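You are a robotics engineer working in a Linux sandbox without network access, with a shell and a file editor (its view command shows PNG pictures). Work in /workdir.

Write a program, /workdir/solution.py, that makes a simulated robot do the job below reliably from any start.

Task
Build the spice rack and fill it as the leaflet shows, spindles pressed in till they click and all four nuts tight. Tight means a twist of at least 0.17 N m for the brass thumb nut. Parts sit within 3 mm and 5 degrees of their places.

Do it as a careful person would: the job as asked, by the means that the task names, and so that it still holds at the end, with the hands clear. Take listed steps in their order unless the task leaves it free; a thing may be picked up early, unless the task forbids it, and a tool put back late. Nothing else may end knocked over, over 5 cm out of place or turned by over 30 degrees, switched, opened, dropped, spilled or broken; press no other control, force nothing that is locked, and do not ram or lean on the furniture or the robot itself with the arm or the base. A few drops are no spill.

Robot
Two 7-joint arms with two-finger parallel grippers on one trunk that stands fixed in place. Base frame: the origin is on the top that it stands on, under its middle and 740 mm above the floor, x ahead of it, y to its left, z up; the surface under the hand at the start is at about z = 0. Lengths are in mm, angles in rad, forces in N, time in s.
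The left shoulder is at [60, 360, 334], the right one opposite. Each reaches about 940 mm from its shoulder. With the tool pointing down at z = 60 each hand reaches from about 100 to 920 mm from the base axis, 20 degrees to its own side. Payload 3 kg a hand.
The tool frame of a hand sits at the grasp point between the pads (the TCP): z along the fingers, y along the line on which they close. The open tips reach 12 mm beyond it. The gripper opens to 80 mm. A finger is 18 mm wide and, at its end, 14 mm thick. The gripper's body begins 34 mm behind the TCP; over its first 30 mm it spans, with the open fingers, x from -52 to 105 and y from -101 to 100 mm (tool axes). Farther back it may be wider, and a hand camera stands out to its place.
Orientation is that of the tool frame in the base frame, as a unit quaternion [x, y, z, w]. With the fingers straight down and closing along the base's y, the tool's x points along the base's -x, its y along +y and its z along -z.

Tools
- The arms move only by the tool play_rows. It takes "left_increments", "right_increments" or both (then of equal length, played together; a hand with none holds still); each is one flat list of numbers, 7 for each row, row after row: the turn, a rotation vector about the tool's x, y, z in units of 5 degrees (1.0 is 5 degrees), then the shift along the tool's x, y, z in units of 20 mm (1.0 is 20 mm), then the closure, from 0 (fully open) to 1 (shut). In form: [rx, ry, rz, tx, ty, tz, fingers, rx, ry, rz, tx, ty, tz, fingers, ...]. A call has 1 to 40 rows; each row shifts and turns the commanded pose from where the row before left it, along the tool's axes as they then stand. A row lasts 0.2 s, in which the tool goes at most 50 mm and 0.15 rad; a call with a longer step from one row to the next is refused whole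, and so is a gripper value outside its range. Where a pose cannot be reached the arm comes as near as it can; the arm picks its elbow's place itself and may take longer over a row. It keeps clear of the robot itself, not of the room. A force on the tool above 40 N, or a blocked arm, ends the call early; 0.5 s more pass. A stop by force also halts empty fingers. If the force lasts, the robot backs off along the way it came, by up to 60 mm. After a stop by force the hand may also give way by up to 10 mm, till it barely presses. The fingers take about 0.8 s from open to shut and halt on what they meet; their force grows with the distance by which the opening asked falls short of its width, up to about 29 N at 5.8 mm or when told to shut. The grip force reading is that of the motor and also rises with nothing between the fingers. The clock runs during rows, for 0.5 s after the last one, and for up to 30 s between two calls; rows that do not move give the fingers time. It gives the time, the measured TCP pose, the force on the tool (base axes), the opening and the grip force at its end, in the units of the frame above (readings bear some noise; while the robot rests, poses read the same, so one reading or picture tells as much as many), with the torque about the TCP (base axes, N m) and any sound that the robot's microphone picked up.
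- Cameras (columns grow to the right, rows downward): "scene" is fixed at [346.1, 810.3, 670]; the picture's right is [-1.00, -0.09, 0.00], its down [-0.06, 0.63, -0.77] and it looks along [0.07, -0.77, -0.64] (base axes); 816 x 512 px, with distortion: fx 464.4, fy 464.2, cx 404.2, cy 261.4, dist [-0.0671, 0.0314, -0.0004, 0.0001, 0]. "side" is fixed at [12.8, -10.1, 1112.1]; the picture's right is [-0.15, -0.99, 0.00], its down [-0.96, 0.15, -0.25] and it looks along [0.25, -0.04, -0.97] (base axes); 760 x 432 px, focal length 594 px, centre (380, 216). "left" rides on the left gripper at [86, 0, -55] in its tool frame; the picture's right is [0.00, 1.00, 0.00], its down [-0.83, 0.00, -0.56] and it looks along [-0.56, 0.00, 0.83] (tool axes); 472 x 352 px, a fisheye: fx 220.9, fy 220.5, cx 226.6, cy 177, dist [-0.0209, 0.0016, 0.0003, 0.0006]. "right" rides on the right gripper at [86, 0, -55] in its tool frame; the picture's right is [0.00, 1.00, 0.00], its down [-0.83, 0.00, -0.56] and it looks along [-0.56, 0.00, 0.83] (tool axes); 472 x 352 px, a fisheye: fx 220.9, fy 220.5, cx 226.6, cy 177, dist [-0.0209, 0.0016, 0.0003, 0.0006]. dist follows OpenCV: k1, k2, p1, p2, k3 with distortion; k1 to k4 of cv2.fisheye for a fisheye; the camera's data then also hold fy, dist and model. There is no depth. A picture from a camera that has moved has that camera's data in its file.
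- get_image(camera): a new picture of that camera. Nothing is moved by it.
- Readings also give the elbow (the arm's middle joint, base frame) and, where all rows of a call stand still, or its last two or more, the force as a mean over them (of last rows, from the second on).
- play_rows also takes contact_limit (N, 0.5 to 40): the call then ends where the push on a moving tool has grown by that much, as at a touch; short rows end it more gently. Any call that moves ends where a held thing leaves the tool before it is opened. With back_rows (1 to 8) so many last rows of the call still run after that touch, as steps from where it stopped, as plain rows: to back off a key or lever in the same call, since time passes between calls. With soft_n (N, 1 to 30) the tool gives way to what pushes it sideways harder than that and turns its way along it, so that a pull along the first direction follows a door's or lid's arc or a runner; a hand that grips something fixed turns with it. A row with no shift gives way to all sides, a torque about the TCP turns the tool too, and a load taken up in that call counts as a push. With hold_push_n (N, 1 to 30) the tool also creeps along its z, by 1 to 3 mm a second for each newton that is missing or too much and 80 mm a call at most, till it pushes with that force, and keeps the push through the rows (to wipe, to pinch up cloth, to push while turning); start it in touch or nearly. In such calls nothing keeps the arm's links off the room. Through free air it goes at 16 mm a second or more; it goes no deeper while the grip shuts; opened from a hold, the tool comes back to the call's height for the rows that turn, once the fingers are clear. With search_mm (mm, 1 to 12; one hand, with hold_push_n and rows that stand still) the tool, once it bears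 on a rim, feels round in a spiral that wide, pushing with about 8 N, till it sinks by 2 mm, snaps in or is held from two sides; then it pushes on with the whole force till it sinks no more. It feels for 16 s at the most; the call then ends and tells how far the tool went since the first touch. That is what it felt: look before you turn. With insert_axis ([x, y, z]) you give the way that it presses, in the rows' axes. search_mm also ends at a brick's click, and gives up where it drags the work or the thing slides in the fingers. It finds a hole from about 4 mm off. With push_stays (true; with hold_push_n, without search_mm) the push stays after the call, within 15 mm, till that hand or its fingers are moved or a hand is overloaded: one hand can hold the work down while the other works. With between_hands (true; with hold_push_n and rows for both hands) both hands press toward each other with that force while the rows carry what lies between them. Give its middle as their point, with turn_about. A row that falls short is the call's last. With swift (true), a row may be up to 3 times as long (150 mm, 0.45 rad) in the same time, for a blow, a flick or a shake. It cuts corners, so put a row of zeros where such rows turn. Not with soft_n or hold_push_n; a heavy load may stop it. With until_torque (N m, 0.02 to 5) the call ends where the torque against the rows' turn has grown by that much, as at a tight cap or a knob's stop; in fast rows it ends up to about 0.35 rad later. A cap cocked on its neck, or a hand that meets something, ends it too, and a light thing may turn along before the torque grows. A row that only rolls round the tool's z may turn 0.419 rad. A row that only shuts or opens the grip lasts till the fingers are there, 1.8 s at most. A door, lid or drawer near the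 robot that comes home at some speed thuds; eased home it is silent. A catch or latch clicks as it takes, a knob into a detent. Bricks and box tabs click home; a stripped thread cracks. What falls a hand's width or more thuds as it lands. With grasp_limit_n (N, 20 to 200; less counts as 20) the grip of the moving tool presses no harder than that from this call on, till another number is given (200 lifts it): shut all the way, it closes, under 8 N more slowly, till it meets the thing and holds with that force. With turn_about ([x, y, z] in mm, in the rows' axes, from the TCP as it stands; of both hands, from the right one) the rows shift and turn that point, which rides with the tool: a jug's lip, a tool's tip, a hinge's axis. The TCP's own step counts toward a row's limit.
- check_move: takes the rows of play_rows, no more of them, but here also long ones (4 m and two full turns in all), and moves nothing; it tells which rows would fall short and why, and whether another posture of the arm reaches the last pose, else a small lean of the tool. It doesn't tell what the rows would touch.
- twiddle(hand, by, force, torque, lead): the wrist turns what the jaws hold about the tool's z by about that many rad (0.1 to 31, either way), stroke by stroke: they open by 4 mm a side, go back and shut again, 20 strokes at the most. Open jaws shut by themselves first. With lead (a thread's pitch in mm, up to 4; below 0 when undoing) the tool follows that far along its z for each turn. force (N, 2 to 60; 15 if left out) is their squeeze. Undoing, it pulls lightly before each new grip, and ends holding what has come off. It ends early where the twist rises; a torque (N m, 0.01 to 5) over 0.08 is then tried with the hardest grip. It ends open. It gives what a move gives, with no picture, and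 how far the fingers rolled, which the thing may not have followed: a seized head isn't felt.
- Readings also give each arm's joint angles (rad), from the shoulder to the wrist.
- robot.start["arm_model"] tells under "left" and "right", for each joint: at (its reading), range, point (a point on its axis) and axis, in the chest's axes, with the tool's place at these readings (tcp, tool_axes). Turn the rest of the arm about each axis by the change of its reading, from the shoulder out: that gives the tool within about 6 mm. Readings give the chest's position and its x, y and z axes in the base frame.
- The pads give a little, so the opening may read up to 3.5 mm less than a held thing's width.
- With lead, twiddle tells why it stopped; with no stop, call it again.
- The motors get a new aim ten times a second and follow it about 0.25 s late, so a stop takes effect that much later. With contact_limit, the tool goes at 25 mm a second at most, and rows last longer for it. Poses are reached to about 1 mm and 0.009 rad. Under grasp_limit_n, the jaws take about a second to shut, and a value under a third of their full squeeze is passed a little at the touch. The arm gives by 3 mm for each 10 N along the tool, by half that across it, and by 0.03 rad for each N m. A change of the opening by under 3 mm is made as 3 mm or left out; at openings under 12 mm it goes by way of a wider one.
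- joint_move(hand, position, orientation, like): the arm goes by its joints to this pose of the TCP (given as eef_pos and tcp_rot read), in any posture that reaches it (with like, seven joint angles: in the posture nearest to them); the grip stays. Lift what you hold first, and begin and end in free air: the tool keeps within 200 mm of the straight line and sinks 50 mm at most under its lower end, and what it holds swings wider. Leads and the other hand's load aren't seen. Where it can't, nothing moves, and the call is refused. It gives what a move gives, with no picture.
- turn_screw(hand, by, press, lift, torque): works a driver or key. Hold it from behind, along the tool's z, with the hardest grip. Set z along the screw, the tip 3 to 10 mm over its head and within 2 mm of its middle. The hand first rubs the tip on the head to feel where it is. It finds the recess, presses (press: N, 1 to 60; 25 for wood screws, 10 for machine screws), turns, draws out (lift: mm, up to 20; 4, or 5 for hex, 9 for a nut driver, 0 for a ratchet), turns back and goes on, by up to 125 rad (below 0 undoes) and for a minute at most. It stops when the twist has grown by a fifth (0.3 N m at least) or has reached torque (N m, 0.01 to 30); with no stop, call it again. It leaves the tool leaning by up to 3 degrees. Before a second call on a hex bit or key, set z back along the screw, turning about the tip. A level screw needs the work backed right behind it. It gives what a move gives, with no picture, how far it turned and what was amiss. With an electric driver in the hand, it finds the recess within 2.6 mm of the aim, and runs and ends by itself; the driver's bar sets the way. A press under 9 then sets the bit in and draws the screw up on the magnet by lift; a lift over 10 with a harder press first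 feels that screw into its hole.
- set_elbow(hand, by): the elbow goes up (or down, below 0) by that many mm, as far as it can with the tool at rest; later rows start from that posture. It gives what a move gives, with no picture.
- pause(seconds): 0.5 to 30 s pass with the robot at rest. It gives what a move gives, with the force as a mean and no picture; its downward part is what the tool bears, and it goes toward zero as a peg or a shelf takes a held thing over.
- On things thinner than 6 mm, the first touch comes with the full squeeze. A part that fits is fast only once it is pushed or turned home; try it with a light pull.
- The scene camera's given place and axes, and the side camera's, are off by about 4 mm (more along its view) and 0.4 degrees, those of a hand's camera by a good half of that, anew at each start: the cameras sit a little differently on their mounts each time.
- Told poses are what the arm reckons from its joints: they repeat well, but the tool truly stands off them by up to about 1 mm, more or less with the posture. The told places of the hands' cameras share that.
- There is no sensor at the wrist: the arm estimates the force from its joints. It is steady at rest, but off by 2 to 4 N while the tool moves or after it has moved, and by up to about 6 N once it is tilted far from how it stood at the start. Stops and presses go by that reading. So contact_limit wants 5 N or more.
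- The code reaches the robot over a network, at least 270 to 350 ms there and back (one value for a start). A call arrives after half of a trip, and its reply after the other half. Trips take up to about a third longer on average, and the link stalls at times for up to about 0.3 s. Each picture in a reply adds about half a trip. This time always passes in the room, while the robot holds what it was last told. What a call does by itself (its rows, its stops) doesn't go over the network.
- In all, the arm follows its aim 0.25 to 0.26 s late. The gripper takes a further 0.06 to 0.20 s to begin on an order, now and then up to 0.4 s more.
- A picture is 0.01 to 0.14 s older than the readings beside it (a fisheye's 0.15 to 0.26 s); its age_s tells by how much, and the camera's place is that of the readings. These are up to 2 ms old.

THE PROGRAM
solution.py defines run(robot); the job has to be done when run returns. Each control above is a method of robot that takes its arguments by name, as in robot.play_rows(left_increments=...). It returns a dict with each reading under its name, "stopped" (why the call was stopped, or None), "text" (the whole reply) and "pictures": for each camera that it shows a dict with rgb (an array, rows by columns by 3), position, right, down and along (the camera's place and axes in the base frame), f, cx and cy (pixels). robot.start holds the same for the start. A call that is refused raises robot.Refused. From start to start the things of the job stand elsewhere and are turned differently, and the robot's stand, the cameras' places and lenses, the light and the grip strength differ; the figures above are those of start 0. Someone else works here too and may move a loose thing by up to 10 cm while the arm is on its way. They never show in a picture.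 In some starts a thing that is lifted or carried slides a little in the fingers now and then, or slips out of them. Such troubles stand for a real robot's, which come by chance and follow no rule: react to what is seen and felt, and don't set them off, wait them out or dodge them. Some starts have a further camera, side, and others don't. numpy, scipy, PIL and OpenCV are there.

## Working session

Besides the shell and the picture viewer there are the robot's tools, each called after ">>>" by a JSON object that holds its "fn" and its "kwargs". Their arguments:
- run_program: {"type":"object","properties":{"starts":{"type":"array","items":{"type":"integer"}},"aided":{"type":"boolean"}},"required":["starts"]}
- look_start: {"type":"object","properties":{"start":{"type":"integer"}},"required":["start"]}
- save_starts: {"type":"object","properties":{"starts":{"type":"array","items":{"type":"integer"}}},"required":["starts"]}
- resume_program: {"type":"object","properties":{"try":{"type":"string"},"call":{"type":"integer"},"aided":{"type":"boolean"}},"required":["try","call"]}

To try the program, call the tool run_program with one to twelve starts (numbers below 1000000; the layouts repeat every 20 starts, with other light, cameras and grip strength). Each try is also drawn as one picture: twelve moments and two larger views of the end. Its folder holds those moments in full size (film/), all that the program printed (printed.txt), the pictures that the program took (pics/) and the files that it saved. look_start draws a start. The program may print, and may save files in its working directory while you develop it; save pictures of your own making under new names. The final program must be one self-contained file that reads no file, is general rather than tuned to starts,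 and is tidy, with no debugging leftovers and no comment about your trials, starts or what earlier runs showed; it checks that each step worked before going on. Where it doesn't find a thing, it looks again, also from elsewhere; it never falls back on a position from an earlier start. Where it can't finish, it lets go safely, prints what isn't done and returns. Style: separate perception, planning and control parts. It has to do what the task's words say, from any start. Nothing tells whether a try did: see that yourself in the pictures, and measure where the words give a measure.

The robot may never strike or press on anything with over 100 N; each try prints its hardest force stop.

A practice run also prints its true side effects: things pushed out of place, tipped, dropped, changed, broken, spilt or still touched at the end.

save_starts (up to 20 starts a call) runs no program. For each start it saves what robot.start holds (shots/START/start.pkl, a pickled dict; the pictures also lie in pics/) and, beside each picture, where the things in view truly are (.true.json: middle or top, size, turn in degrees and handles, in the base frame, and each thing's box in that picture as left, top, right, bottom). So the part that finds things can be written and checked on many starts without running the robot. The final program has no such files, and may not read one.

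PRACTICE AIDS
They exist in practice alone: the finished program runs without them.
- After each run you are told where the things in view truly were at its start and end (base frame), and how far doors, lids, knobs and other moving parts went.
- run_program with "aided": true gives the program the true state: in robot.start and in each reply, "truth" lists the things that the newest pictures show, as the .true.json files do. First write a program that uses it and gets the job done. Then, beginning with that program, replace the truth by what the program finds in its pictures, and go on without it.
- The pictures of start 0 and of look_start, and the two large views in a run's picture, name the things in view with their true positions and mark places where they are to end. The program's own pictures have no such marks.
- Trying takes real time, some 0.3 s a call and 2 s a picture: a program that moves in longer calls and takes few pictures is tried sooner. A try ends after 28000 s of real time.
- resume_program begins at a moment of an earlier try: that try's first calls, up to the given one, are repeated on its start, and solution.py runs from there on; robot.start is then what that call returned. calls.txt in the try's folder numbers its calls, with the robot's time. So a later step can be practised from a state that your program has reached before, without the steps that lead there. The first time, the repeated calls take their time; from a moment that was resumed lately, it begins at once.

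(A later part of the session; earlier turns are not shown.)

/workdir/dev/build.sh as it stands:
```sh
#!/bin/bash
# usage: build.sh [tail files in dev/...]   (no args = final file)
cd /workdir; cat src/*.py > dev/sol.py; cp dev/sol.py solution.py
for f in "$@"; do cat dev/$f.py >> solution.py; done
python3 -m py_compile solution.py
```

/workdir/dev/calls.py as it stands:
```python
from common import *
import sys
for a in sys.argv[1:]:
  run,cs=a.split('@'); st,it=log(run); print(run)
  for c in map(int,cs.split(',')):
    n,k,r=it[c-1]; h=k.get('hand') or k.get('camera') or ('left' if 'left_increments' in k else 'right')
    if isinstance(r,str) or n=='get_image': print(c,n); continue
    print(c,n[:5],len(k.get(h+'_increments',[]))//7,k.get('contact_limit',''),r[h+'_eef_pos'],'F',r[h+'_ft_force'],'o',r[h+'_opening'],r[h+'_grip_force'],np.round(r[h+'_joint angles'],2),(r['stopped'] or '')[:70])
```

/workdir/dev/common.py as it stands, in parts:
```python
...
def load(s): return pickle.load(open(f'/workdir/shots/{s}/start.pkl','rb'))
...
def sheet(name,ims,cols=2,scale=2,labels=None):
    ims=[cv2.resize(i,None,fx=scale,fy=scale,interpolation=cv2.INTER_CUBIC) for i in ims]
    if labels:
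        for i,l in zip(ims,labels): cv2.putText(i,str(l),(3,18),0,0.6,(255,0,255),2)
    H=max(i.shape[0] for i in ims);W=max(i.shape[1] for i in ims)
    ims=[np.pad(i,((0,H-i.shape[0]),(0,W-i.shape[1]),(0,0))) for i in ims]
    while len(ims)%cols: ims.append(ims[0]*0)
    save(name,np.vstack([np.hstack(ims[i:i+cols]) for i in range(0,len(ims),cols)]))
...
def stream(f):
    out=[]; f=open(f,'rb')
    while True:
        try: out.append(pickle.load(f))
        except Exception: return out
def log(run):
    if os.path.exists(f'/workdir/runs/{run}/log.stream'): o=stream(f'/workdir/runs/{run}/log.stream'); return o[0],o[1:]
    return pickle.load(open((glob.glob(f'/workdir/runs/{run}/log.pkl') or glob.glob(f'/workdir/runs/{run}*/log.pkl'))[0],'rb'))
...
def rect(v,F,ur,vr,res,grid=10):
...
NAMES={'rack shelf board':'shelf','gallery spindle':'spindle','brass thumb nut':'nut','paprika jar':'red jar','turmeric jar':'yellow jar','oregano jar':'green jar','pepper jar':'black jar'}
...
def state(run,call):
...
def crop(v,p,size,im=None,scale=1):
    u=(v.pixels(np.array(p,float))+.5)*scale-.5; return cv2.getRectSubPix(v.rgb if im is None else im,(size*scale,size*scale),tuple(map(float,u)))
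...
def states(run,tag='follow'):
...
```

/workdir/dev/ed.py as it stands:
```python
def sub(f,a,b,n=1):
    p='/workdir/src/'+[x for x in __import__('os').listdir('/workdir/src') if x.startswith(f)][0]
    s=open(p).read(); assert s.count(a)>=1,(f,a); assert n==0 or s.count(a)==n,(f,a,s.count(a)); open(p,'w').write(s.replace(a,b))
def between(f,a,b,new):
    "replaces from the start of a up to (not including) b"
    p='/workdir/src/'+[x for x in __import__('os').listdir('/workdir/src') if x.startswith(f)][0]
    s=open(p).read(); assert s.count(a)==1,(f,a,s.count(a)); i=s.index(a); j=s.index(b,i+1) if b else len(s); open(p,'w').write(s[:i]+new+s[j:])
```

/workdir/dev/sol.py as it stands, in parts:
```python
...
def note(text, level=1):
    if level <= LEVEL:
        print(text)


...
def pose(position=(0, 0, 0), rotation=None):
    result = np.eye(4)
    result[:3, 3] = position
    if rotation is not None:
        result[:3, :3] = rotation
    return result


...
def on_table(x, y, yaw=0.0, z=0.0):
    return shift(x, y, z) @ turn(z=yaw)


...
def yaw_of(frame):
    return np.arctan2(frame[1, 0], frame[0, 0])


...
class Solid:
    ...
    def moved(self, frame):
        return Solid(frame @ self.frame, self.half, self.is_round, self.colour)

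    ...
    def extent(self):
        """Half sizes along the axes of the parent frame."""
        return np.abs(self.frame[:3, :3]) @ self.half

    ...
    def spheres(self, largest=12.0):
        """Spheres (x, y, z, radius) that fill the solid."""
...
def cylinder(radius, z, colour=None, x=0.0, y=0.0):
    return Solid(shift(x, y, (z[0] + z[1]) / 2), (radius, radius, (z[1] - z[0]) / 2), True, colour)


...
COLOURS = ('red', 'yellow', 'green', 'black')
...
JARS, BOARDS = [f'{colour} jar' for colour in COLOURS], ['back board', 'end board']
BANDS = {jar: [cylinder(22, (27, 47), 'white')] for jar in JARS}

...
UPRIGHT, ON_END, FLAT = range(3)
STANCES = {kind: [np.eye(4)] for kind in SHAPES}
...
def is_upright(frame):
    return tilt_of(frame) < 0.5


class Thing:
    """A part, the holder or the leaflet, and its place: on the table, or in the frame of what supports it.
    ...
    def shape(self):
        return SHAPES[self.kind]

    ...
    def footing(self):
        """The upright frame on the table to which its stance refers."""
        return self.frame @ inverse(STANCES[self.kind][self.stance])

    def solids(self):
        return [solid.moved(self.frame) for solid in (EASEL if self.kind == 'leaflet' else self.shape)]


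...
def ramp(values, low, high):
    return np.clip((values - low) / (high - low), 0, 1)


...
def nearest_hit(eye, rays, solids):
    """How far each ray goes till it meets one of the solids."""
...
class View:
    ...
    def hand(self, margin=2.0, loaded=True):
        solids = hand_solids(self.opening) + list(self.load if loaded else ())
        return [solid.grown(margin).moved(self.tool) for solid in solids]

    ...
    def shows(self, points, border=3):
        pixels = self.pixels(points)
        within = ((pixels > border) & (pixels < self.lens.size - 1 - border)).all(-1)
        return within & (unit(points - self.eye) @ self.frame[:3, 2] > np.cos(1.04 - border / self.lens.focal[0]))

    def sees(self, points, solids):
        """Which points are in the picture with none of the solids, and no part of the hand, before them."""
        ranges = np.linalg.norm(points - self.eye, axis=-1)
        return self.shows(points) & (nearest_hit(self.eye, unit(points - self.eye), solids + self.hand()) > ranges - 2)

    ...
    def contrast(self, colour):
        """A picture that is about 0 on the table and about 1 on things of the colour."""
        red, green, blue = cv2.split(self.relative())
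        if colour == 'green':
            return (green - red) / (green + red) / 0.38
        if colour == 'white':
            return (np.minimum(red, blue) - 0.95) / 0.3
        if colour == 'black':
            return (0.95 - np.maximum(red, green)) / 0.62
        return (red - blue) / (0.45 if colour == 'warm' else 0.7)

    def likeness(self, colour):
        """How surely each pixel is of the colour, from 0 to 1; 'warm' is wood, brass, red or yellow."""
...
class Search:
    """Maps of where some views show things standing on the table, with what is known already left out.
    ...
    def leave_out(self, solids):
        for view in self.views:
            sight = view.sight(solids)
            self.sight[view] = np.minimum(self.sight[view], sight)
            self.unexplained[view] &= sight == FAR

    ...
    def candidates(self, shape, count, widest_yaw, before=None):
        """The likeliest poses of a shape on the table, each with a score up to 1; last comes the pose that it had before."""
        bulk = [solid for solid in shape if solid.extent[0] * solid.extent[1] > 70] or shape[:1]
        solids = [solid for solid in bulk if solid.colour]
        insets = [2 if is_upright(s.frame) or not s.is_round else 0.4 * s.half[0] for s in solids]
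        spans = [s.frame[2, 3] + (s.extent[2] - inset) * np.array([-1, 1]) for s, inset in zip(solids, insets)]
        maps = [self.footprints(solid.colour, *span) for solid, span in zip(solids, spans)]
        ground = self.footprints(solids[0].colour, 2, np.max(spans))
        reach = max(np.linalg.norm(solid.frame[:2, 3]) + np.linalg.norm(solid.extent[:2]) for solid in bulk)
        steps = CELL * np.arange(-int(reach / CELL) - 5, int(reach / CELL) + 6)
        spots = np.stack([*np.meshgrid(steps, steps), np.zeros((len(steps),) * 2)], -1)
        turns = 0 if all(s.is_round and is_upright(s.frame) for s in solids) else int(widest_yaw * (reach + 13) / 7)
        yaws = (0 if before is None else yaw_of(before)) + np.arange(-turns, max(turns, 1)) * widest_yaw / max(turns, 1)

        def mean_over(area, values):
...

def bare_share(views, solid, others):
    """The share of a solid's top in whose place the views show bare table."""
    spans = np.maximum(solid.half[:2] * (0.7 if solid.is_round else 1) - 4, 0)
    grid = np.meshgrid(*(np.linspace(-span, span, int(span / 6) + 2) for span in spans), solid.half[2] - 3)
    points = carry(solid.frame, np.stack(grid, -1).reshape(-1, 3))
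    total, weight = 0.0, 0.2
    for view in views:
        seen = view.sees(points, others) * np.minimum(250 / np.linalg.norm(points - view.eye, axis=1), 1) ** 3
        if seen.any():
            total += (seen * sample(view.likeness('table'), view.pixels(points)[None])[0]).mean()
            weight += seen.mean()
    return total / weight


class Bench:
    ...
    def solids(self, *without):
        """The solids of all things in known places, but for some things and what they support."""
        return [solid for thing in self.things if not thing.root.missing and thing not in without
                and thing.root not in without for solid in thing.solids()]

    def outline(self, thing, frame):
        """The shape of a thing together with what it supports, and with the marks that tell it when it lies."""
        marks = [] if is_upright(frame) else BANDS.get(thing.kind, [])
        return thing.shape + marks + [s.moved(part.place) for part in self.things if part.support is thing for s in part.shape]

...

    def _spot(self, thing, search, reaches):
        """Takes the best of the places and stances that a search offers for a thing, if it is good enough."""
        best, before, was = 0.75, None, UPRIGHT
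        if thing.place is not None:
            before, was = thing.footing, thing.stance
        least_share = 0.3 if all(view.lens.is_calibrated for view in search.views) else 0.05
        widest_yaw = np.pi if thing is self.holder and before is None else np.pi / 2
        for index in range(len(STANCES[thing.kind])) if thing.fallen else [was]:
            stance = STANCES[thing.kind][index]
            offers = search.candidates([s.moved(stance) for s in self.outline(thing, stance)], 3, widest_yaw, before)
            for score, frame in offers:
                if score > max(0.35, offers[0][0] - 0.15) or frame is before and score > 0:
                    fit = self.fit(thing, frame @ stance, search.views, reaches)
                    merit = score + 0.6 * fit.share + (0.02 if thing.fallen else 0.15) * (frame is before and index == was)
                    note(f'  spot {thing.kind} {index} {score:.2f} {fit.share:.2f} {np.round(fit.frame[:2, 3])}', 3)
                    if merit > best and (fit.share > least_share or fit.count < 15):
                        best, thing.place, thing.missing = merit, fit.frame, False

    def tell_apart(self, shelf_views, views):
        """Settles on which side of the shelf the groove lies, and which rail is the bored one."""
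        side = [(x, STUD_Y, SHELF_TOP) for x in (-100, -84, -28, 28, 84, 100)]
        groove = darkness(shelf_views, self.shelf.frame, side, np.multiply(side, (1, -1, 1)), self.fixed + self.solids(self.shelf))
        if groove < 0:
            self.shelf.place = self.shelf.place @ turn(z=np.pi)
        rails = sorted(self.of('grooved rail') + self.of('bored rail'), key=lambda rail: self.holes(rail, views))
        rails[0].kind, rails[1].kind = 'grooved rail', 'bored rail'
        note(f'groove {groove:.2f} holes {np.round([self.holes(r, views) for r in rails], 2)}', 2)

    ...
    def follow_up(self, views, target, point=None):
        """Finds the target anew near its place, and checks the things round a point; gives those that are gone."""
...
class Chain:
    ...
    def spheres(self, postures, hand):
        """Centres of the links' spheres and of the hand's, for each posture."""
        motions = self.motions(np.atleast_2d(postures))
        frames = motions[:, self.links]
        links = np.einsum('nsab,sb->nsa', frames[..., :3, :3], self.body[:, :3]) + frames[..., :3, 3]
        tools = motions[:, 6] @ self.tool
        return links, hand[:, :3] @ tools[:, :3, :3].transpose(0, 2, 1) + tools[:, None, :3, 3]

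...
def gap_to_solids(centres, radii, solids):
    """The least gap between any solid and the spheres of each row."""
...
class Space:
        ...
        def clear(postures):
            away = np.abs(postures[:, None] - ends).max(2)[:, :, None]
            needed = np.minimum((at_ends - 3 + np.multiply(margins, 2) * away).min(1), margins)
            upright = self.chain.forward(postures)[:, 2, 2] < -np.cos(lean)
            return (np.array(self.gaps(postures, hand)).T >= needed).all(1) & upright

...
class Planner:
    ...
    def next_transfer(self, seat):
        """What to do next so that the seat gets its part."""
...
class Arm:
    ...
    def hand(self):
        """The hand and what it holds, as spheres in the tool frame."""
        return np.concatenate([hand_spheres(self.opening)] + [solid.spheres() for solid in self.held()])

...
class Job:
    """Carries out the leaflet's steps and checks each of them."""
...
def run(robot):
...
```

View /workdir/dev/o.png

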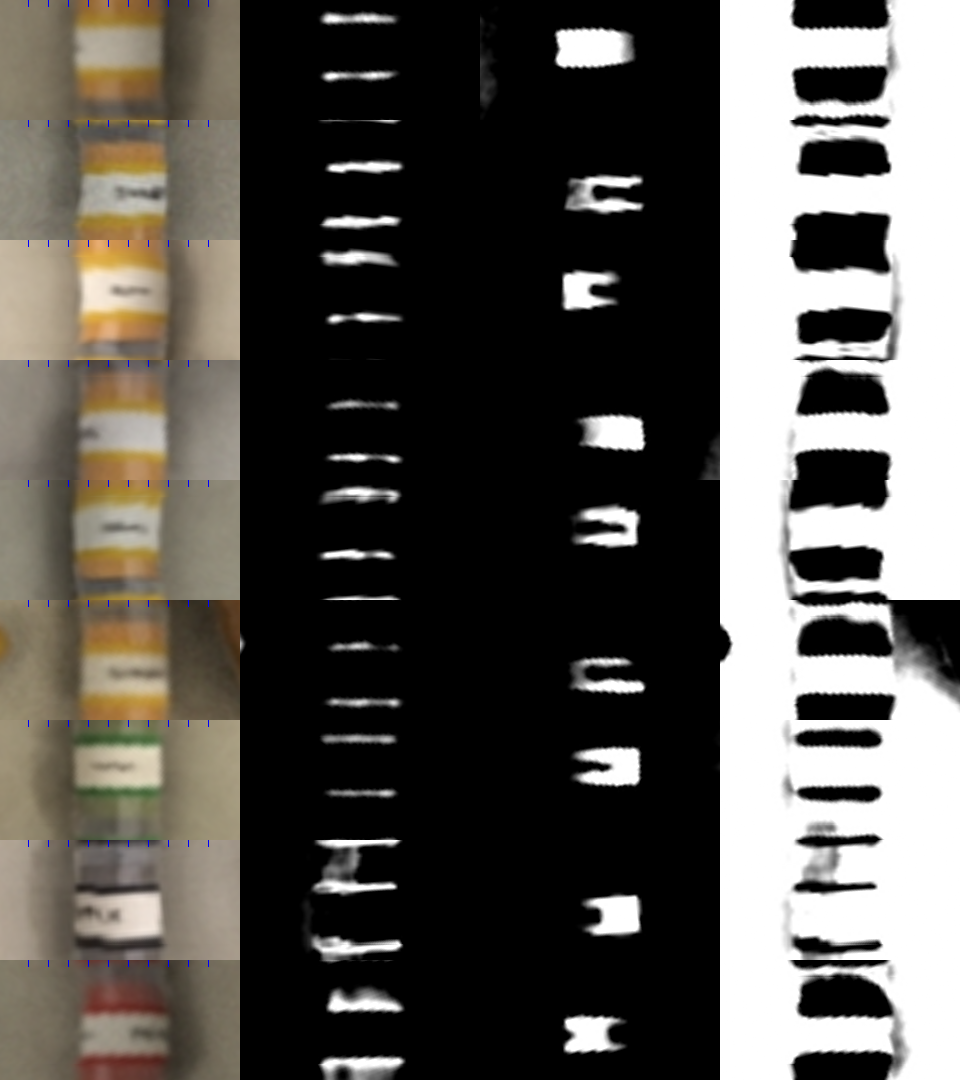

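```bash
cd /workdir/dev; python3 - <<'E'
from ed import *
sub('b',"BANDS = {jar: [cylinder(22, (27, 47), 'white')] for jar in JARS}","STRIPES = {jar: [cylinder(22.2, (z, z + 4), colour) for z in (23.5, 51.5)] for jar, colour in zip(JARS, COLOURS)}")
sub('c2',"BANDS.get","STRIPES.get")
sub('c0',"""        if colour == 'white':
            return (np.minimum(red, blue) - 0.95) / 0.3
""","")
sub('c0',"""        if colour == 'white':
            return ramp(np.minimum(red, blue), 1.05, 1.2)
""","")
sub('c2',"""        insets = [2 if is_upright(s.frame) or not s.is_round else 0.4 * s.half[0] for s in solids]
        spans = [s.frame[2, 3] + (s.extent[2] - inset) * np.array([-1, 1]) for s, inset in zip(solids, insets)]
""","""        spans = [s.frame[2, 3] + (s.half[0] * np.array([0.2, 0.6]) if s.is_round and not is_upright(s.frame)
                                  else (s.extent[2] - 2) * np.array([-1, 1])) for s in solids]
""")
sub('c2',"def bare_share(","""def explained_area(views, solids, others):
    \"\"\"How many pixels show a thing's colour where its solids would show it, less those that do not.\"\"\"
    colour, total = solids[0].colour, 0.0
    for view in views:
        middle = view.pixels(np.mean([solid.frame[:3, 3] for solid in solids], 0))
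        reach = int(90 * view.lens.focal[0] / np.linalg.norm(solids[0].frame[:3, 3] - view.eye))
        pixels = np.round(middle) + np.mgrid[-reach:reach, -reach:reach].reshape(2, -1).T
        rays = view.lens.rays(pixels) @ view.frame[:3, :3].T
        depth = nearest_hit(view.eye, rays, [solid for solid in solids if solid.colour])
        kept = (depth < nearest_hit(view.eye, rays, [solid for solid in solids if not solid.colour])) & view.shows(view.eye + rays)
        kept[kept] = np.isinf(nearest_hit(view.eye, rays[kept], others + view.hand()))
        columns, rows = pixels[kept].astype(int).T
        total += (2 * view.likeness(colour)[rows, columns] - 1).sum()
    return total


def bare_share(""")
between('c2',"    def _spot(self","    def tell_apart",'''    def _spot(self, thing, search, reaches):
        """Takes the best of the places and stances that a search offers for a thing, if it is good enough."""
        before, was, found = None, UPRIGHT, []
        if thing.place is not None:
            before, was = thing.footing, thing.stance
        least_share = 0.3 if all(view.lens.is_calibrated for view in search.views) else 0.05
        widest_yaw = np.pi if thing is self.holder and before is None else np.pi / 2
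        for index in range(len(STANCES[thing.kind])) if thing.fallen else [was]:
            stance = STANCES[thing.kind][index]
            offers = search.candidates([s.moved(stance) for s in self.outline(thing, stance)], 3, widest_yaw, before)
            for score, frame in offers:
                if score > max(0.35, offers[0][0] - 0.15) or frame is before and score > 0:
                    fit = self.fit(thing, frame @ stance, search.views, reaches)
                    merit = score + 0.6 * fit.share + 0.15 * (frame is before and index == was)
                    note(f'  spot {thing.kind} {index} {score:.2f} {fit.share:.2f} {np.round(fit.frame[:2, 3])}', 3)
                    if merit > 0.75 and (fit.share > least_share or fit.count < 15):
                        found.append((merit, fit.frame))
        if found:
            thing.place, thing.missing = max(found, key=lambda pair: pair[0])[1], False
        if found and thing.fallen:
            middle, others = thing.solids()[0].frame[:3, 3], self.fixed + self.solids(thing)
            rivals = [frame for _, frame in found if np.linalg.norm(thing.shape[0].moved(frame).frame[:3, 3] - middle) < 30]
            areas = [explained_area(search.views, [s.moved(frame) for s in self.outline(thing, frame)], others) for frame in rivals]
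            note(f'  areas {[(Thing(thing.kind, f).stance, int(np.degrees(yaw_of(Thing(thing.kind, f).footing))), int(a)) for f, a in zip(rivals, areas)]}', 3)
            thing.place = rivals[np.argmax(areas)]

''')
E
./build.sh devlog inject; cat > rf.py <<'E'
"regression of fallen things: rf.py KIND RUN.."
from common import *
import sol,sys,time
kind=sys.argv[1]; out=[]
verbose=os.environ.get('V')
sol.note=lambda t,l=1: out.append(t)
def report(run,call,tag,t,vs,dt):
    T=[x for v in vs[::-1] for x in v.truth or [] if NAMES.get(x['name'],x['name'])==t.kind]
    if t.missing: s='MISSING; lying: '+str({tuple(x['centre']) for x in T if x['tilt']>20})
    else:
        c=t.footing[:2,3]; x=min(T,key=lambda x:np.linalg.norm(c-x['centre'][:2])) if T else None
        s=f'st {t.stance} at {np.round(c)} axis {np.degrees(np.arctan2(t.frame[1,2],t.frame[0,2]))*(t.stance>0):.0f} '
        if x: s+=f'err {np.round(c-x["centre"][:2])} z{x["centre"][2]:.0f} tilt {x["tilt"]} yaw {x["yaw"]:.0f}'+(' WRONG' if (x['tilt']>45)!=(t.stance>0) or np.linalg.norm(c-x['centre'][:2])>6 else '')
    print(run[4:],call,tag,t.kind,s,'%.0fs'%dt,[o[8:] for o in out if 'areas' in o][-1:] if os.environ.get('A') else '')
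    if verbose: print('\n'.join(out))
    out.clear()
for arg in sys.argv[2:]:
    run,*only=arg.split('@'); only=[int(x) for x in only[0].split(',')] if only else None
    for tag in('stock','follow'):
        n=0
        for call,B,vs,t,A in states(run,tag):
            if only and call not in only: continue
            if tag=='follow':
                if t and kind in t.kind and t.fallen:
                    t0=time.time(); B.follow_up(vs,t); report(run,call,tag,t,vs,time.time()-t0)
            else:
                for t in B.things:
                    if kind in t.kind and t.fallen and t.support is None and n<int(os.environ.get('N',4)):
                        n+=1; t.missing=True; t.place=sol.on_table(300,0); t0=time.time()
                        S=sol.Search(vs,B.fixed); S.leave_out(B.solids()); B._spot(t,S,(4,2,2)); report(run,call,tag,t,vs,time.time()-t0)
E
(A=1 N=2 python3 rf.py jar 027_start46 027_start48 027_start50 > o1.txt 2>&1 &  A=1 N=2 python3 rf.py jar 027_start51 027_start52 027_start53 > o2.txt 2>&1; wait); cat o1.txt o2.txt | cut -c1-230
```

```text
start46 676 stock yellow jar st 2 at [171.  33.] axis -136 err [-1. -0.] z22 tilt 90 yaw -46 4s ['[(1, 44, -293), (1, 57, -363), (2, 44, 314)]']
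start46 712 stock yellow jar st 2 at [171.  33.] axis -136 err [-1. -0.] z22 tilt 90 yaw -46 5s ['[(1, 45, -997), (1, 53, -1035), (2, 44, 446)]']
start48 665 stock red jar st 0 at [  97. -620.] axis 0 err [-0.  0.] z46 tilt 0 yaw 62 3s ['[(0, 0, 1064)]']
start48 731 stock yellow jar st 1 at [426. 123.] axis -32 err [1. 0.] z22 tilt 90 yaw -122 3s ['[(1, -31, 337), (1, -47, 35), (2, -33, -287)]']
start48 670 follow red jar st 0 at [  97. -620.] axis 0 err [-0.  0.] z46 tilt 0 yaw 62 1s ['[(0, -89, 5159), (0, -89, 5157)]']
start50 678 stock yellow jar st 2 at [392. -28.] axis -137 err [-0. -1.] z22 tilt 90 yaw -45 4s ['[(1, 42, -4), (1, 65, -133), (2, 42, 527), (2, 45, 524)]']
start50 714 stock yellow jar st 2 at [391. -28.] axis -136 err [-1. -1.] z22 tilt 90 yaw -45 8s ['[(1, 44, -128), (1, 39, -103), (1, 56, -314), (2, 44, 1063)]']
start51 776 stock yellow jar st 2 at [327. 210.] axis -91 err [-1.  0.] z22 tilt 90 yaw 180 4s ['[(1, -89, 33), (2, 89, 112)]']
start51 812 stock yellow jar st 2 at [327. 210.] axis -90 err [-1. -0.] z22 tilt 90 yaw 180 8s ['[(1, -89, 288), (2, 89, 346), (2, -68, -381)]']
start51 1075 follow black jar st 0 at [402. -80.] axis 0 err [1. 1.] z46 tilt 0 yaw 55 1s ['[(0, 0, 3981), (0, 0, 3983)]']
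start51 1111 follow black jar st 0 at [401. -78.] axis 0 err [0. 2.] z46 tilt 0 yaw -155 1s ['[(0, 0, 3909), (0, 0, 3909)]']
start51 1157 follow black jar st 0 at [399. -81.] axis 0 err [0. 1.] z46 tilt 0 yaw -155 1s ['[(0, 0, 4068), (0, 0, 4068)]']
start51 1193 follow black jar st 0 at [398. -80.] axis 0 err [-1.  1.] z46 tilt 0 yaw -155 1s ['[(0, 0, 3910), (0, 0, 3910)]']
start52 679 stock yellow jar st 0 at [459. -99.] axis 0 err [-0. -1.] z46 tilt 0 yaw 39 2s ['[(0, 0, 1565)]']
start52 723 stock yellow jar st 2 at [130.  12.] axis -136 err [-1. -0.] z22 tilt 90 yaw 135 3s ['[(1, 56, -420), (1, 30, -367), (2, 44, 69)]']
start52 688 follow yellow jar st 0 at [459. -98.] axis 0 err [-0.  0.] z46 tilt 0 yaw 39 1s ['[(0, -149, 3359), (0, -149, 3359)]']
start53 593 stock yellow jar st 2 at [410.  31.] axis 135 err [0. 1.] z22 tilt 90 yaw -135 4s ['[(1, -43, -137), (1, -54, -112), (2, -44, 612), (2, -74, 130), (2, -17, 155)]']
start53 627 stock yellow jar st 2 at [411.  30.] axis 135 err [1. 0.] z22 tilt 90 yaw -135 6s ['[(1, -44, -141), (1, -48, -128), (2, -44, 1576)]']
```

```bash
cd /workdir/dev; python3 - <<'E'
import re
s=open('rf.py').read()
s=s.replace("if kind in t.kind and t.fallen and t.support is None and","if kind in t.kind and (t.fallen or t.missing and call>100) and t.support is None and").replace("n+=1; t.missing=True;","n+=1; t.missing=t.fallen=True;")
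open('rf.py','w').write(s)
E
(A=1 N=3 python3 rf.py green 027_start51 > o1.txt 2>&1;A=1 N=3 python3 rf.py jar 025_start16 025_start45 >> o1.txt 2>&1 ; A=1 N=30 python3 rf.py spindle 027_start46 027_start47 027_start48 >> o1.txt 2>&1 ) &  A=1 N=30 python3 rf.py spindle 027_start50 027_start51 027_start52 027_start53 > o2.txt 2>&1; wait; cat o1.txt o2.txt | cut -c6-200
```

```text
51 921 stock green jar st 2 at [176. -47.] axis 106 err [ 1. -1.] z22 tilt 90 yaw -165 3s ['[(1, -74, -467), (1, 100, -16), (2, -74, 12)]']
51 955 stock green jar st 2 at [176. -46.] axis 105 err [ 1. -0.] z22 tilt 90 yaw -165 5s ['[(1, -73, -1379), (1, 101, -252), (2, -74, -225)]']
51 983 stock green jar st 2 at [179. -47.] axis 110 err [ 4. -1.] z22 tilt 90 yaw -165 3s ['[(1, -76, -503), (1, 96, -117), (2, -79, -84), (2, -70, -28)]']
16 603 stock black jar st 2 at [155. -16.] axis -114 err [-0.  1.] z22 tilt 90 yaw 156 3s ['[(1, 67, 218), (1, -108, 737), (2, 66, 797)]']
16 639 stock black jar st 1 at [154. -16.] axis -112 err [-1.  1.] z22 tilt 90 yaw 156 5s ['[(1, 68, 217), (1, -112, 1595), (2, 66, 1566)]']
16 667 stock black jar st 2 at [154. -17.] axis -113 err [-1.  0.] z22 tilt 90 yaw 156 3s ['[(1, 67, 195), (1, -105, 654), (2, 67, 726)]']
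45 402 stock red jar st 1 at [447. 254.] axis 52 err [-0. -0.] z22 tilt 90 yaw -39 2s ['[(1, 51, 474), (1, 37, 324), (2, 52, -150), (2, 40, -144)]']
45 438 stock red jar st 1 at [447. 254.] axis 52 err [-0. -0.] z22 tilt 90 yaw -39 6s ['[(1, 51, 990), (1, 42, 845), (2, 53, -333), (2, 45, -304)]']
45 466 stock red jar st 1 at [447. 254.] axis 52 err [-0.  0.] z22 tilt 90 yaw -39 3s ['[(1, 51, 436), (1, 36, 267), (2, 52, -156), (2, 40, -143)]']
46 145 stock spindle MISSING; lying: {(666.0, 42.0, 10.0)} 2s []
46 181 stock spindle MISSING; lying: {(666.0, 42.0, 10.0)} 3s []
46 209 stock spindle MISSING; lying: {(666.0, 42.0, 10.0)} 1s []
46 245 stock spindle MISSING; lying: {(666.0, 42.0, 10.0)} 3s []
47 170 stock spindle st 1 at [260. -83.] axis -91 err [-0.  1.] z7 tilt 90 yaw 0 2s ['[(1, -90, 709), (2, -90, 708)]']
47 204 follow spindle st 1 at [260. -84.] axis 90 err [-0.  0.] z7 tilt 90 yaw 0 0s ['[(1, 89, 1584), (1, 89, 1584), (2, 89, 1563), (2, 89, 1555)]']
48 138 stock spindle st 1 at [353.  86.] axis -45 err [-0. -0.] z7 tilt 90 yaw 45 2s ['[(1, -44, 535), (2, -44, 533)]']
48 169 follow spindle st 2 at [353.  86.] axis -45 err [ 0. -0.] z7 tilt 90 yaw 45 1s ['[(1, 134, 1434), (1, 134, 1438), (2, 135, 1476), (2, 135, 1473)]']
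48 180 follow spindle st 2 at [352.  86.] axis -45 err [-1.  0.] z7 tilt 90 yaw 45 1s ['[(1, 135, 1398), (1, 135, 1394), (2, 135, 1423), (2, 135, 1424)]']
50 137 stock spindle st 1 at [ 390. -131.] axis 78 err [-1. -2.] z13 tilt 75 yaw -30 2s ['[(1, 78, 501), (2, 77, 466)]']
50 146 follow spindle st 2 at [ 391. -131.] axis 73 err [ 0. -2.] z13 tilt 75 yaw -30 0s ['[(1, -105, 1204), (1, -106, 1377), (2, -105, 1285), (2, -106, 1380)]']
50 154 follow spindle st 2 at [ 389. -131.] axis 70 err [-2. -2.] z13 tilt 75 yaw -30 0s ['[(1, -109, 1215), (1, -109, 1347), (2, -109, 1374), (2, -109, 1370)]']
50 162 follow spindle st 1 at [ 391. -131.] axis -108 err [-0. -2.] z13 tilt 75 yaw -30 0s ['[(1, -103, 1234), (1, -108, 1474), (2, -99, 1465), (2, -108, 1470)]']
50 172 follow spindle st 2 at [ 389. -131.] axis 71 err [-2. -2.] z13 tilt 75 yaw -30 1s ['[(1, -109, 1363), (1, -109, 1371), (2, -109, 1390), (2, -108, 1380)]']
50 181 follow spindle st 2 at [ 394. -131.] axis 80 err [ 3. -2.] z13 tilt 75 yaw -30 0s ['[(1, -106, 1195), (1, -108, 1443), (2, -99, 1452), (2, -108, 1442)]']
50 191 follow spindle st 2 at [ 389. -131.] axis 70 err [-2. -2.] z13 tilt 75 yaw -30 1s ['[(1, -109, 1338), (1, -109, 1365), (2, -109, 1392), (2, -109, 1381)]']
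50 200 follow spindle st 1 at [ 391. -131.] axis -108 err [-0. -2.] z13 tilt 75 yaw -30 0s ['[(1, -107, 1174), (1, -108, 1453), (2, -99, 1232), (2, -107, 1449)]']
50 211 follow spindle st 2 at [ 392. -125.] axis 72 err [1. 4.] z13 tilt 75 yaw -30 0s ['[(1, -107, 893), (1, -107, 894), (2, -107, 964), (2, -107, 961)]']
51 203 stock spindle st 1 at [404.  56.] axis -91 err [-0.  0.] z7 tilt 90 yaw -2 2s ['[(1, -91, 470), (2, -91, 469)]']
51 381 stock spindle st 2 at [404.  55.] axis 87 err [-0. -1.] z7 tilt 90 yaw -2 2s ['[(1, -92, 487), (2, -92, 495)]']
51 435 stock spindle st 2 at [404.  55.] axis 87 err [-0. -1.] z7 tilt 90 yaw -2 2s ['[(1, -92, 480), (2, -93, 483)]']
51 507 stock spindle st 2 at [404.  55.] axis 89 err [-0. -1.] z7 tilt 90 yaw -2 2s ['[(1, -91, 487), (2, -91, 495)]']
51 776 stock spindle st 1 at [404.  56.] axis -91 err [ 0. -0.] z7 tilt 90 yaw -2 2s ['[(1, -91, 514), (2, -91, 512)]']
51 812 stock spindle st 1 at [404.  56.] axis -92 err [0. 0.] z7 tilt 90 yaw -2 5s ['[(1, -91, 956), (2, -92, 951)]']
51 840 stock spindle st 2 at [404.  55.] axis 88 err [ 0. -1.] z7 tilt 90 yaw -2 2s ['[(1, -91, 531), (2, -92, 534)]']
51 876 stock spindle st 1 at [404.  56.] axis -92 err [0. 0.] z7 tilt 90 yaw -2 5s ['[(1, -91, 1146), (2, -92, 1145)]']
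51 921 stock spindle st 1 at [404.  56.] axis -91 err [-0.  0.] z7 tilt 90 yaw -2 2s ['[(1, -90, 503), (2, -90, 503)]']
51 955 stock spindle st 2 at [404.  55.] axis 88 err [ 0. -1.] z7 tilt 90 yaw -2 5s ['[(1, -91, 1074), (2, -91, 1083)]']
51 983 stock spindle st 1 at [404.  56.] axis -91 err [0. 0.] z7 tilt 90 yaw -2 2s ['[(1, -91, 488), (2, -92, 476)]']
51 1019 stock spindle st 1 at [404.  56.] axis -92 err [0. 0.] z7 tilt 90 yaw -2 5s ['[(1, -91, 1090), (2, -92, 1078)]']
52 117 stock spindle st 2 at [436.  32.] axis 120 err [-1.  1.] z7 tilt 90 yaw -149 2s ['[(1, -59, 321), (2, -59, 326)]']
52 210 stock spindle st 2 at [437.  30.] axis 121 err [-0. -1.] z7 tilt 90 yaw -149 2s ['[(1, -58, 375), (2, -58, 396)]']
52 411 stock spindle st 2 at [437.  30.] axis 122 err [-0. -1.] z7 tilt 90 yaw -149 2s ['[(1, -57, 409), (2, -58, 409)]']
52 679 stock spindle st 2 at [437.  30.] axis 121 err [ 0. -1.] z7 tilt 90 yaw -149 2s ['[(1, -59, 407), (2, -58, 411)]']
52 723 stock spindle st 2 at [436.  31.] axis 120 err [-1. -0.] z7 tilt 90 yaw -149 2s ['[(1, -59, 396), (2, -59, 401)]']
52 757 stock spindle st 2 at [437.  30.] axis 121 err [-0. -1.] z7 tilt 90 yaw -149 5s ['[(1, -58, 965), (2, -59, 969)]']
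52 785 stock spindle st 1 at [437.  30.] axis -58 err [-0. -1.] z7 tilt 90 yaw -149 2s ['[(1, -57, 413), (2, -58, 405)]']
52 821 stock spindle st 1 at [437.  30.] axis -58 err [-0. -1.] z7 tilt 90 yaw -149 5s ['[(1, -57, 925), (2, -58, 918)]']
53 118 stock spindle st 1 at [307.  70.] axis -92 err [-0.  2.] z7 tilt 90 yaw -2 3s ['[(1, -91, 601), (2, -92, 593)]']
53 176 follow spindle st 1 at [307.  69.] axis -92 err [-0.  1.] z7 tilt 90 yaw -2 0s ['[(1, -92, 1387), (1, -92, 1386), (2, -91, 1368), (2, -91, 1371)]']
```

```bash
cd /workdir/dev; cat > ls.py <<'E'
from common import *
import sol
ims=[]
for run,call in [('027_start47',204),('027_start48',169),('027_start53',176),('027_start50',146),('027_start50',211)]:
    B,vs,t,A=state(run,call); B.follow_up(vs,t)
    F=sol.pose(t.footing[:3,3]+(0,0,6.5),np.column_stack([t.frame[:3,2],np.cross((0,0,1),t.frame[:3,2]),(0,0,1)]))
    for v in vs: ims.append(rect(v,F,(-45,45),(-16,16),.2,grid=1000)); print(run,call,v.call,np.round((v.eye-F[:3,3])@F[:3,:3]))
sheet('o.png',ims,2,1)
E
python3 ls.py
```

```text
027_start47 204 202 [ 17. -83. 170.]
027_start47 204 204 [101.  -2. 163.]
027_start48 169 167 [-63.  86. 155.]
027_start48 169 169 [ -4.   1. 217.]
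027_start53 176 174 [ 65.  88. 159.]
027_start53 176 176 [  4.  -2. 221.]
027_start50 146 144 [ 12.  91. 166.]
027_start50 146 146 [103.   8. 161.]
027_start50 211 209 [-17. -88. 173.]
027_start50 211 211 [ 72.  -1. 179.]
```

View /workdir/dev/o.png

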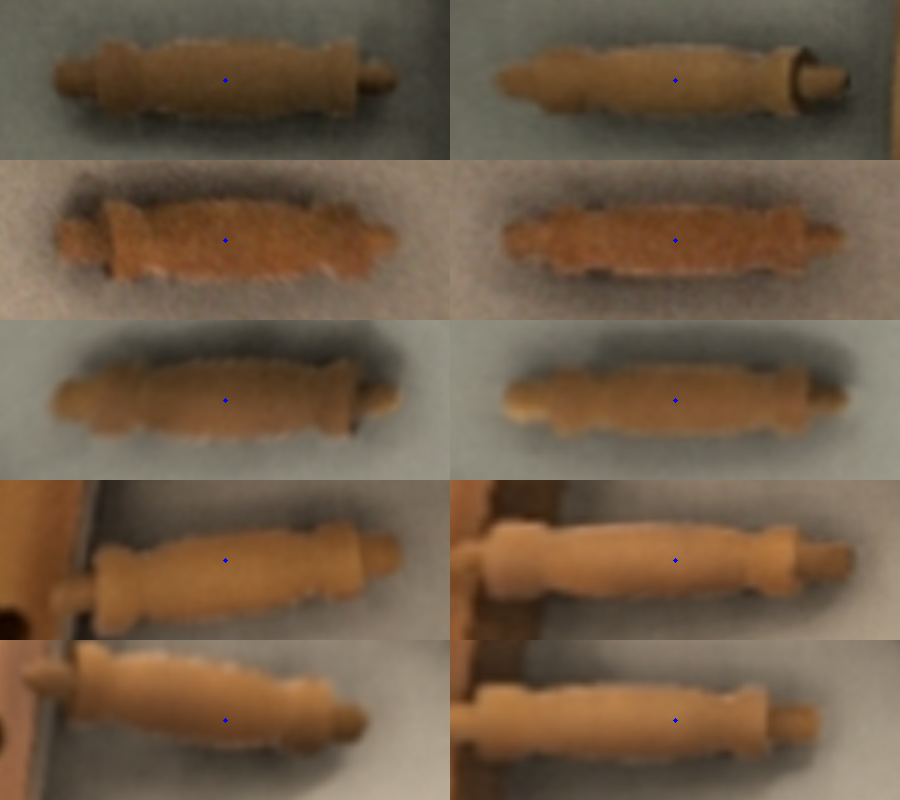

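```bash
cd /workdir/dev; cat > ls2.py <<'E'
from common import *
import sol
ims=[]
for run,call,p in [('027_start51',203,(404,56,6)),('027_start52',210,(437,31,6)),('027_start46',181,(666,42,10))]:
    B,vs,t,A=state(run,call)
    vs=sorted([v for v in vs if v.shows(np.array([p],float),20)[0] and v.sees(np.array([p],float),[])[0]],key=lambda v:np.linalg.norm(v.eye-p))
    for v in vs[:2]:
        im=v.rgb.copy(); cv2.circle(im,tuple(int(x) for x in v.pixels(np.array(p,float))),14,(255,0,255),1); ims.append(crop(v,p,170,im))
    print(run,np.round(B.shelf.frame[:2,3]),np.degrees(sol.yaw_of(B.shelf.frame)),np.round(B.leaflet.frame[:2,3]),np.degrees(sol.yaw_of(B.leaflet.frame)))
sheet('o.png',ims,3,2)
E
python3 ls2.py
```

```text
027_start51 [299. 101.] -65.17424249538416 [493. 107.] -92.45828842638147
027_start52 [288.  41.] -91.29212434543274 [551.  40.] -93.23857775732559
027_start46 [350. 148.] 98.54971586356207 [494. 194.] -91.90716973439214
```

View /workdir/dev/o.png

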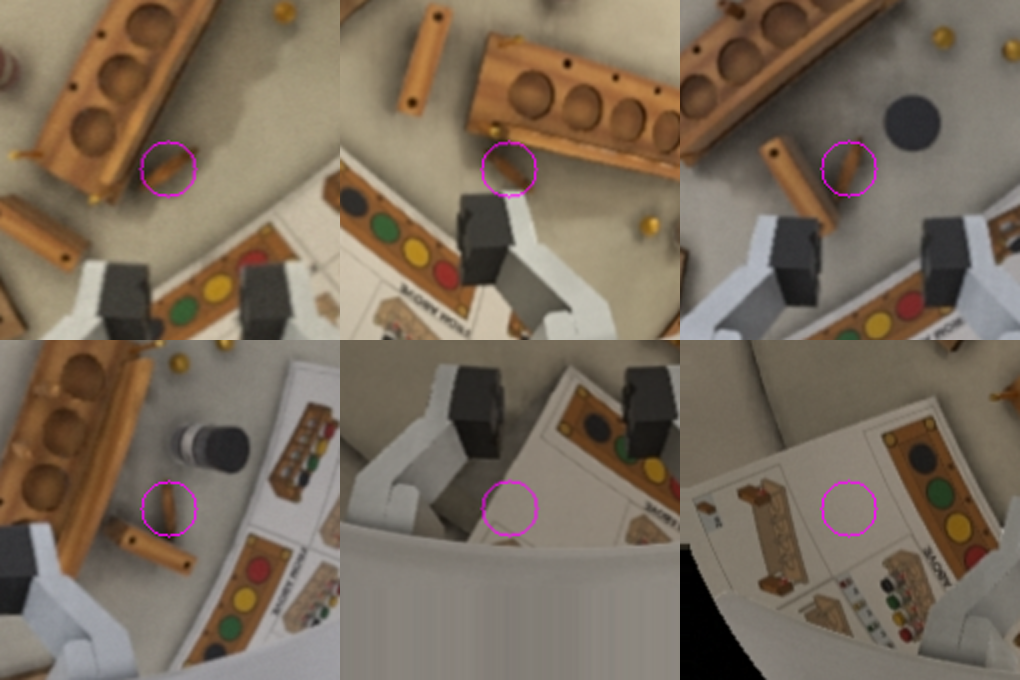

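```bash
cd /workdir/dev; cat > mc.py <<'E'
"mc.py KIND N SEED: share of fallen poses that the planner can recover"
from common import *
import sol,sys,time,glob,copy
kind,N,seed=sys.argv[1],int(sys.argv[2]),int(sys.argv[3]); rng=np.random.default_rng(seed)
CACHE='/workdir/dev/picks.pkl'
if not os.path.exists(CACHE):
    out=[]
    for d in sorted(glob.glob('/workdir/runs/025*')+glob.glob('/workdir/runs/027*')):
        run=d.split('/')[-1]; st=pickle.load(open(d+'/log.stream','rb')); recs=stream(d+'/states.stream'); seen=set()
        for a,b in zip(recs,recs[1:]):
            if a[1]=='follow' and b[1]=='load' and a[3] is not None and not any(r[3] for r in a[4]): out.append((run,a[0],b[3],a[3],a[4],{k:v for k,v in st.items() if k!='truth'} if not seen else None)); seen.add(1)
    pickle.dump(out,open(CACHE,'wb'))
P=pickle.load(open(CACHE,'rb')); ST={p[0]:p[5] for p in P if p[5]}
P=[p for p in P if kind in p[2] and all(abs(r[1][2,2])>.9 for r in p[4] if r[1] is not None)]
ok=0; n=0; only=[int(x) for x in os.environ.get('ONLY','').split(',') if x]
for trial in range(N):
    rng=np.random.default_rng([seed,trial])
    if only and trial not in only: continue
    run,call,k,ti,rows,_=P[rng.integers(len(P))]
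    class R: start=ST[run]
    J=sol.Job(R); B=J.bench; B.things=[]
    for row in rows:
        kk,p,s,m,f=row[:5]
        t={'leaflet':B.leaflet,'shelf':B.shelf,'holder':B.holder}.get(kk) or sol.Thing(kk); t.place,t.missing,t.fitted=p,m,f
        t.support={'shelf':B.shelf,'holder':B.holder}.get(s); B.things.append(t)
    t=B.things[ti] if B.things[ti].kind==k else [x for x in B.things if x.kind==k and x.support is B.holder][0]
    taken=[x for x in B.things if x.kind==k and x.support is B.shelf and x is not t]
    seat=[s for s in J.seats if s.kind==k and all(np.linalg.norm(s.place[:2,3]-x.place[:2,3])>5 for x in taken)][0]
    for x in taken: x.fitted=True
    a,b=t.frame[:2,3],(B.shelf.frame@seat.place)[:2,3]; t.support=None; t.seat=None; t.fitted=False
    stance=int(os.environ.get('STANCE',1))
    while True:
        c=a+(b-a)*(0 if rng.uniform()<.45 else rng.uniform())+rng.normal(0,45,2)
        t.place=sol.on_table(*c,rng.uniform(-np.pi,np.pi))@sol.STANCES[k][stance]
        sp=np.concatenate([s.spheres() for s in t.solids()])
        if sol.gap_to_solids(sp[None,:,:3],sp[:,3],B.solids(t)+B.fixed)[0]>-1.5: break
    gap=sol.gap_to_solids(sp[None,:,:3],sp[:,3],B.shelf.solids())[0]; steps=[]; t0=time.time(); done=False; p0=t.place
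    for step in range(6):
        tr=J.planner.next_transfer(seat)
        if tr is None: break
        steps.append(f'{"" if tr.thing is t else tr.thing.kind}{type(tr).__name__[0] if type(tr).__name__!="Transfer" else ""}{tr.cost:.0f}')
        if tr.seat:
            if tr.thing is t: done=True; break
            B.things.remove(tr.thing)
        else: tr.thing.place=tr.goal
    n+=1; ok+=done
    if not done or os.environ.get('V'): print(trial,run[4:],call,np.round(c),'rack %.0f'%gap,'leaf %.0f'%sol.gap_to_solids(sp[None,:,:3],sp[:,3],B.leaflet.solids())[0],'hold %.0f'%sol.gap_to_solids(sp[None,:,:3],sp[:,3],B.holder.solids())[0],'base %.0f'%min(np.hypot(c[0]-60,abs(c[1])-360),np.hypot(*c)),steps,'OK' if done else 'FAIL','%.0fs'%(time.time()-t0),flush=True)
print(kind,ok,'of',n)
E
python3 mc.py jar 1 0; (timeout 560 python3 mc.py jar 40 0 > o1.txt 2>&1 & timeout 560 python3 mc.py spindle 40 0 > o2.txt 2>&1; wait); cat o1.txt o2.txt
```

```text
jar 1 of 1
2 start53 701 [ 183. -416.] rack 200 leaf 200 hold 200 base 135 [] FAIL 25s
5 start46 808 [  67. -210.] rack 200 leaf 200 hold 200 base 150 [] FAIL 29s
11 start15 452 [236. -92.] rack 6 leaf 200 hold 74 base 253 [] FAIL 21s
26 start17 524 [ 201. -190.] rack -1 leaf 200 hold 200 base 221 [] FAIL 26s
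33 start48 832 [ 219. -178.] rack 53 leaf 200 hold 200 base 242 [] FAIL 19s
jar 35 of 40
5 start45 76 [ 392. -237.] rack 11 leaf 140 hold 200 base 354 ['spindle1', 'spindle1'] FAIL 31s
6 start40 122 [ 167. -354.] rack 200 leaf 200 hold 1 base 107 ['spindle0'] FAIL 70s
15 start45 98 [ 304. -424.] rack 200 leaf 200 hold 5 base 252 ['spindle1'] FAIL 30s
19 start19 104 [338. -98.] rack 73 leaf 200 hold 5 base 352 ['spindle0'] FAIL 35s
23 start41 133 [ 167. -409.] rack 200 leaf 200 hold 1 base 117 ['spindle1'] FAIL 31s
29 start46 274 [ 378. -191.] rack 200 leaf 200 hold 6 base 361 [] FAIL 11s
```

```bash
cd /workdir/dev; cat o2.txt | tail -1; cat gaps.py; python3 gaps.py 027_start51@285 027_start51@337; python3 calls.py 027_start51@283,284,285 | cut -c1-400; grep -h "would meet" ../runs/02[5-7]*/notes.txt | sed 's/.*play_rows://' | cut -c1-200 | sort | uniq -c; grep -c "would meet" ../runs/02[5-7]*/notes.txt | grep -v :0
```

```text
29 start46 274 [ 378. -191.] rack 200 leaf 200 hold 6 base 361 [] FAIL 11s
from common import *
import sol,sys
from sol import *
def arms_at(run,c):
    st,it=log(run); rd=dict(st)
    class R: start=st
    A={h:sol.Arm(R,h,rd) for h in('left','right')}; A['left'].other=A['right']; A['right'].other=A['left']
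    for n,k,r in it[:c]:
        if not isinstance(r,str): rd.update(r)
    n,k,r=it[c-1]
    return A[k.get('hand') or ('left' if 'left_increments' in k else 'right')],it
def parts(arm,q=None):
    ch=arm.chain; q=arm.posture if q is None else q; S=ch.filled(q,hand_spheres(arm.opening)); L=np.append(ch.links,[6]*(len(S)-len(ch.links))); out=[]
    for nm,sl,m in [('stand%d'%i,s,L>=2) for i,s in enumerate(ch.stand)]+[('pole%d'%i,s,L>=1) for i,s in enumerate(POLE)]+[('ostand%d'%i,s,L>=2) for i,s in enumerate(arm.other.chain.stand)]:
        d=np.where(m,sl.distance(S[:,:3])-S[:,3],999); out.append((d.min(),nm,L[d.argmin()],np.round(S[d.argmin()])))
    for nm,O,m in (('inner',S[L<=1],L>=4),('other',arm.other.body(),L>=0)):
        d=np.where(m,(np.linalg.norm(S[:,None,:3]-O[:,:3],axis=-1)-O[:,3]).min(1)-S[:,3],999); out.append((d.min(),nm,L[d.argmin()],np.round(S[d.argmin()])))
    return ' | '.join('%s %.0f L%d %s'%(n,g,l,p) for g,n,l,p in sorted(out,key=lambda o:o[0])[:3])
if __name__=='__main__':
  for a in sys.argv[1:]:
    run,c=a.split('@'); arm,it=arms_at(run,int(c))
    print(a,arm.name,np.round(arm.tool[:3,3]),np.round(arm.posture,2),'\n    ',parts(arm))
027_start51@285 left [225. 304.  79.] [ 0.46  0.24 -0.39  2.75 -2.74 -0.43 -3.22] 
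     stand0 28 L6 [153. 286. 157.  22.] | stand1 38 L6 [153. 286. 157.  22.] | stand2 82 L6 [153. 286. 157.  22.]
027_start51@337 left [225. 304.  79.] [ 0.44  0.24 -0.35  2.75 -2.77 -0.42 -3.19] 
     stand0 27 L6 [152. 287. 157.  22.] | stand1 38 L6 [152. 287. 157.  22.] | stand2 81 L6 [152. 287. 157.  22.]
027_start51
283 get_image
284 play_ 1  [225.0, 303.8, 80.2] F [0.4, -0.1, -2.2] o 39.3 0.0 [ 0.47  0.24 -0.39  2.75 -2.75 -0.43 -3.21] 
285 play_ 4 12 [225.1, 303.8, 79.2] F [0.4, 0.1, -2.2] o 39.3 0.0 [ 0.46  0.24 -0.39  2.75 -2.74 -0.43 -3.22] 
      1  left hand out of reach, approached as far as the arm can: row 1 (row 1: the arm would meet the robot's body; short by 13.0 mm and 0.0 rad) | hardest press of base, trunk or arm so far: 44 N
      1  left hand out of reach, approached as far as the arm can: row 1 (row 1: the arm would meet the robot's body; short by 14.0 mm and 0.0 rad) | hardest press of base, trunk or arm so far: 49 N
      5  left hand out of reach, approached as far as the arm can: row 1 (row 1: the arm would meet the robot's body; short by 8.0 mm and 0.0 rad)
      1  left hand out of reach, approached as far as the arm can: row 15 (row 15: the arm would meet the robot's body; short by 4.0 mm and 0.0 rad)
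      1  left hand out of reach, approached as far as the arm can: row 2 (row 2: the arm would meet the robot's body; short by 0.0 mm and 0.0 rad) | the left tool went since the first touch: [-5.8, 1.6, -1.6]
      2  left hand out of reach, approached as far as the arm can: row 2 (row 2: the arm would meet the robot's body; short by 3.0 mm and 0.0 rad) | hardest press of base, trunk or arm so far: 44 N
      2  left hand out of reach, approached as far as the arm can: row 2 (row 2: the arm would meet the robot's body; short by 3.0 mm and 0.0 rad) | hardest press of base, trunk or arm so far: 49 N
      1  left hand out of reach, approached as far as the arm can: row 27 (row 27: the arm would meet the robot's body; short by 7.0 mm and 0.017 rad)
      2  left hand out of reach, approached as far as the arm can: row 3 (row 3: the arm would meet the robot's body; short by 13.0 mm and 0.0 rad) | hardest press of base, trunk or arm so far: 44 N
      1  left hand out of reach, approached as far as the arm can: row 30 (row 30: the arm would meet the robot's body; short by 4.0 mm and 0.017 rad)
      1  left hand out of reach, approached as far as the arm can: row 30 (row 30: the arm would meet the robot's body; short by 5.0 mm and 0.035 rad)
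      1  left hand out of reach, approached as far as the arm can: row 6 (row 6: the arm would meet the robot's body; short by 4.0 mm and 0.017 rad)
      1  left hand out of reach, approached as far as the arm can: row 7 (row 7: the arm would meet the robot's body; short by 2.0 mm and 0.105 rad)
../runs/025_start19/notes.txt:9
../runs/027_start47/notes.txt:2
../runs/027_start51/notes.txt:5
../runs/027_start52/notes.txt:4
```

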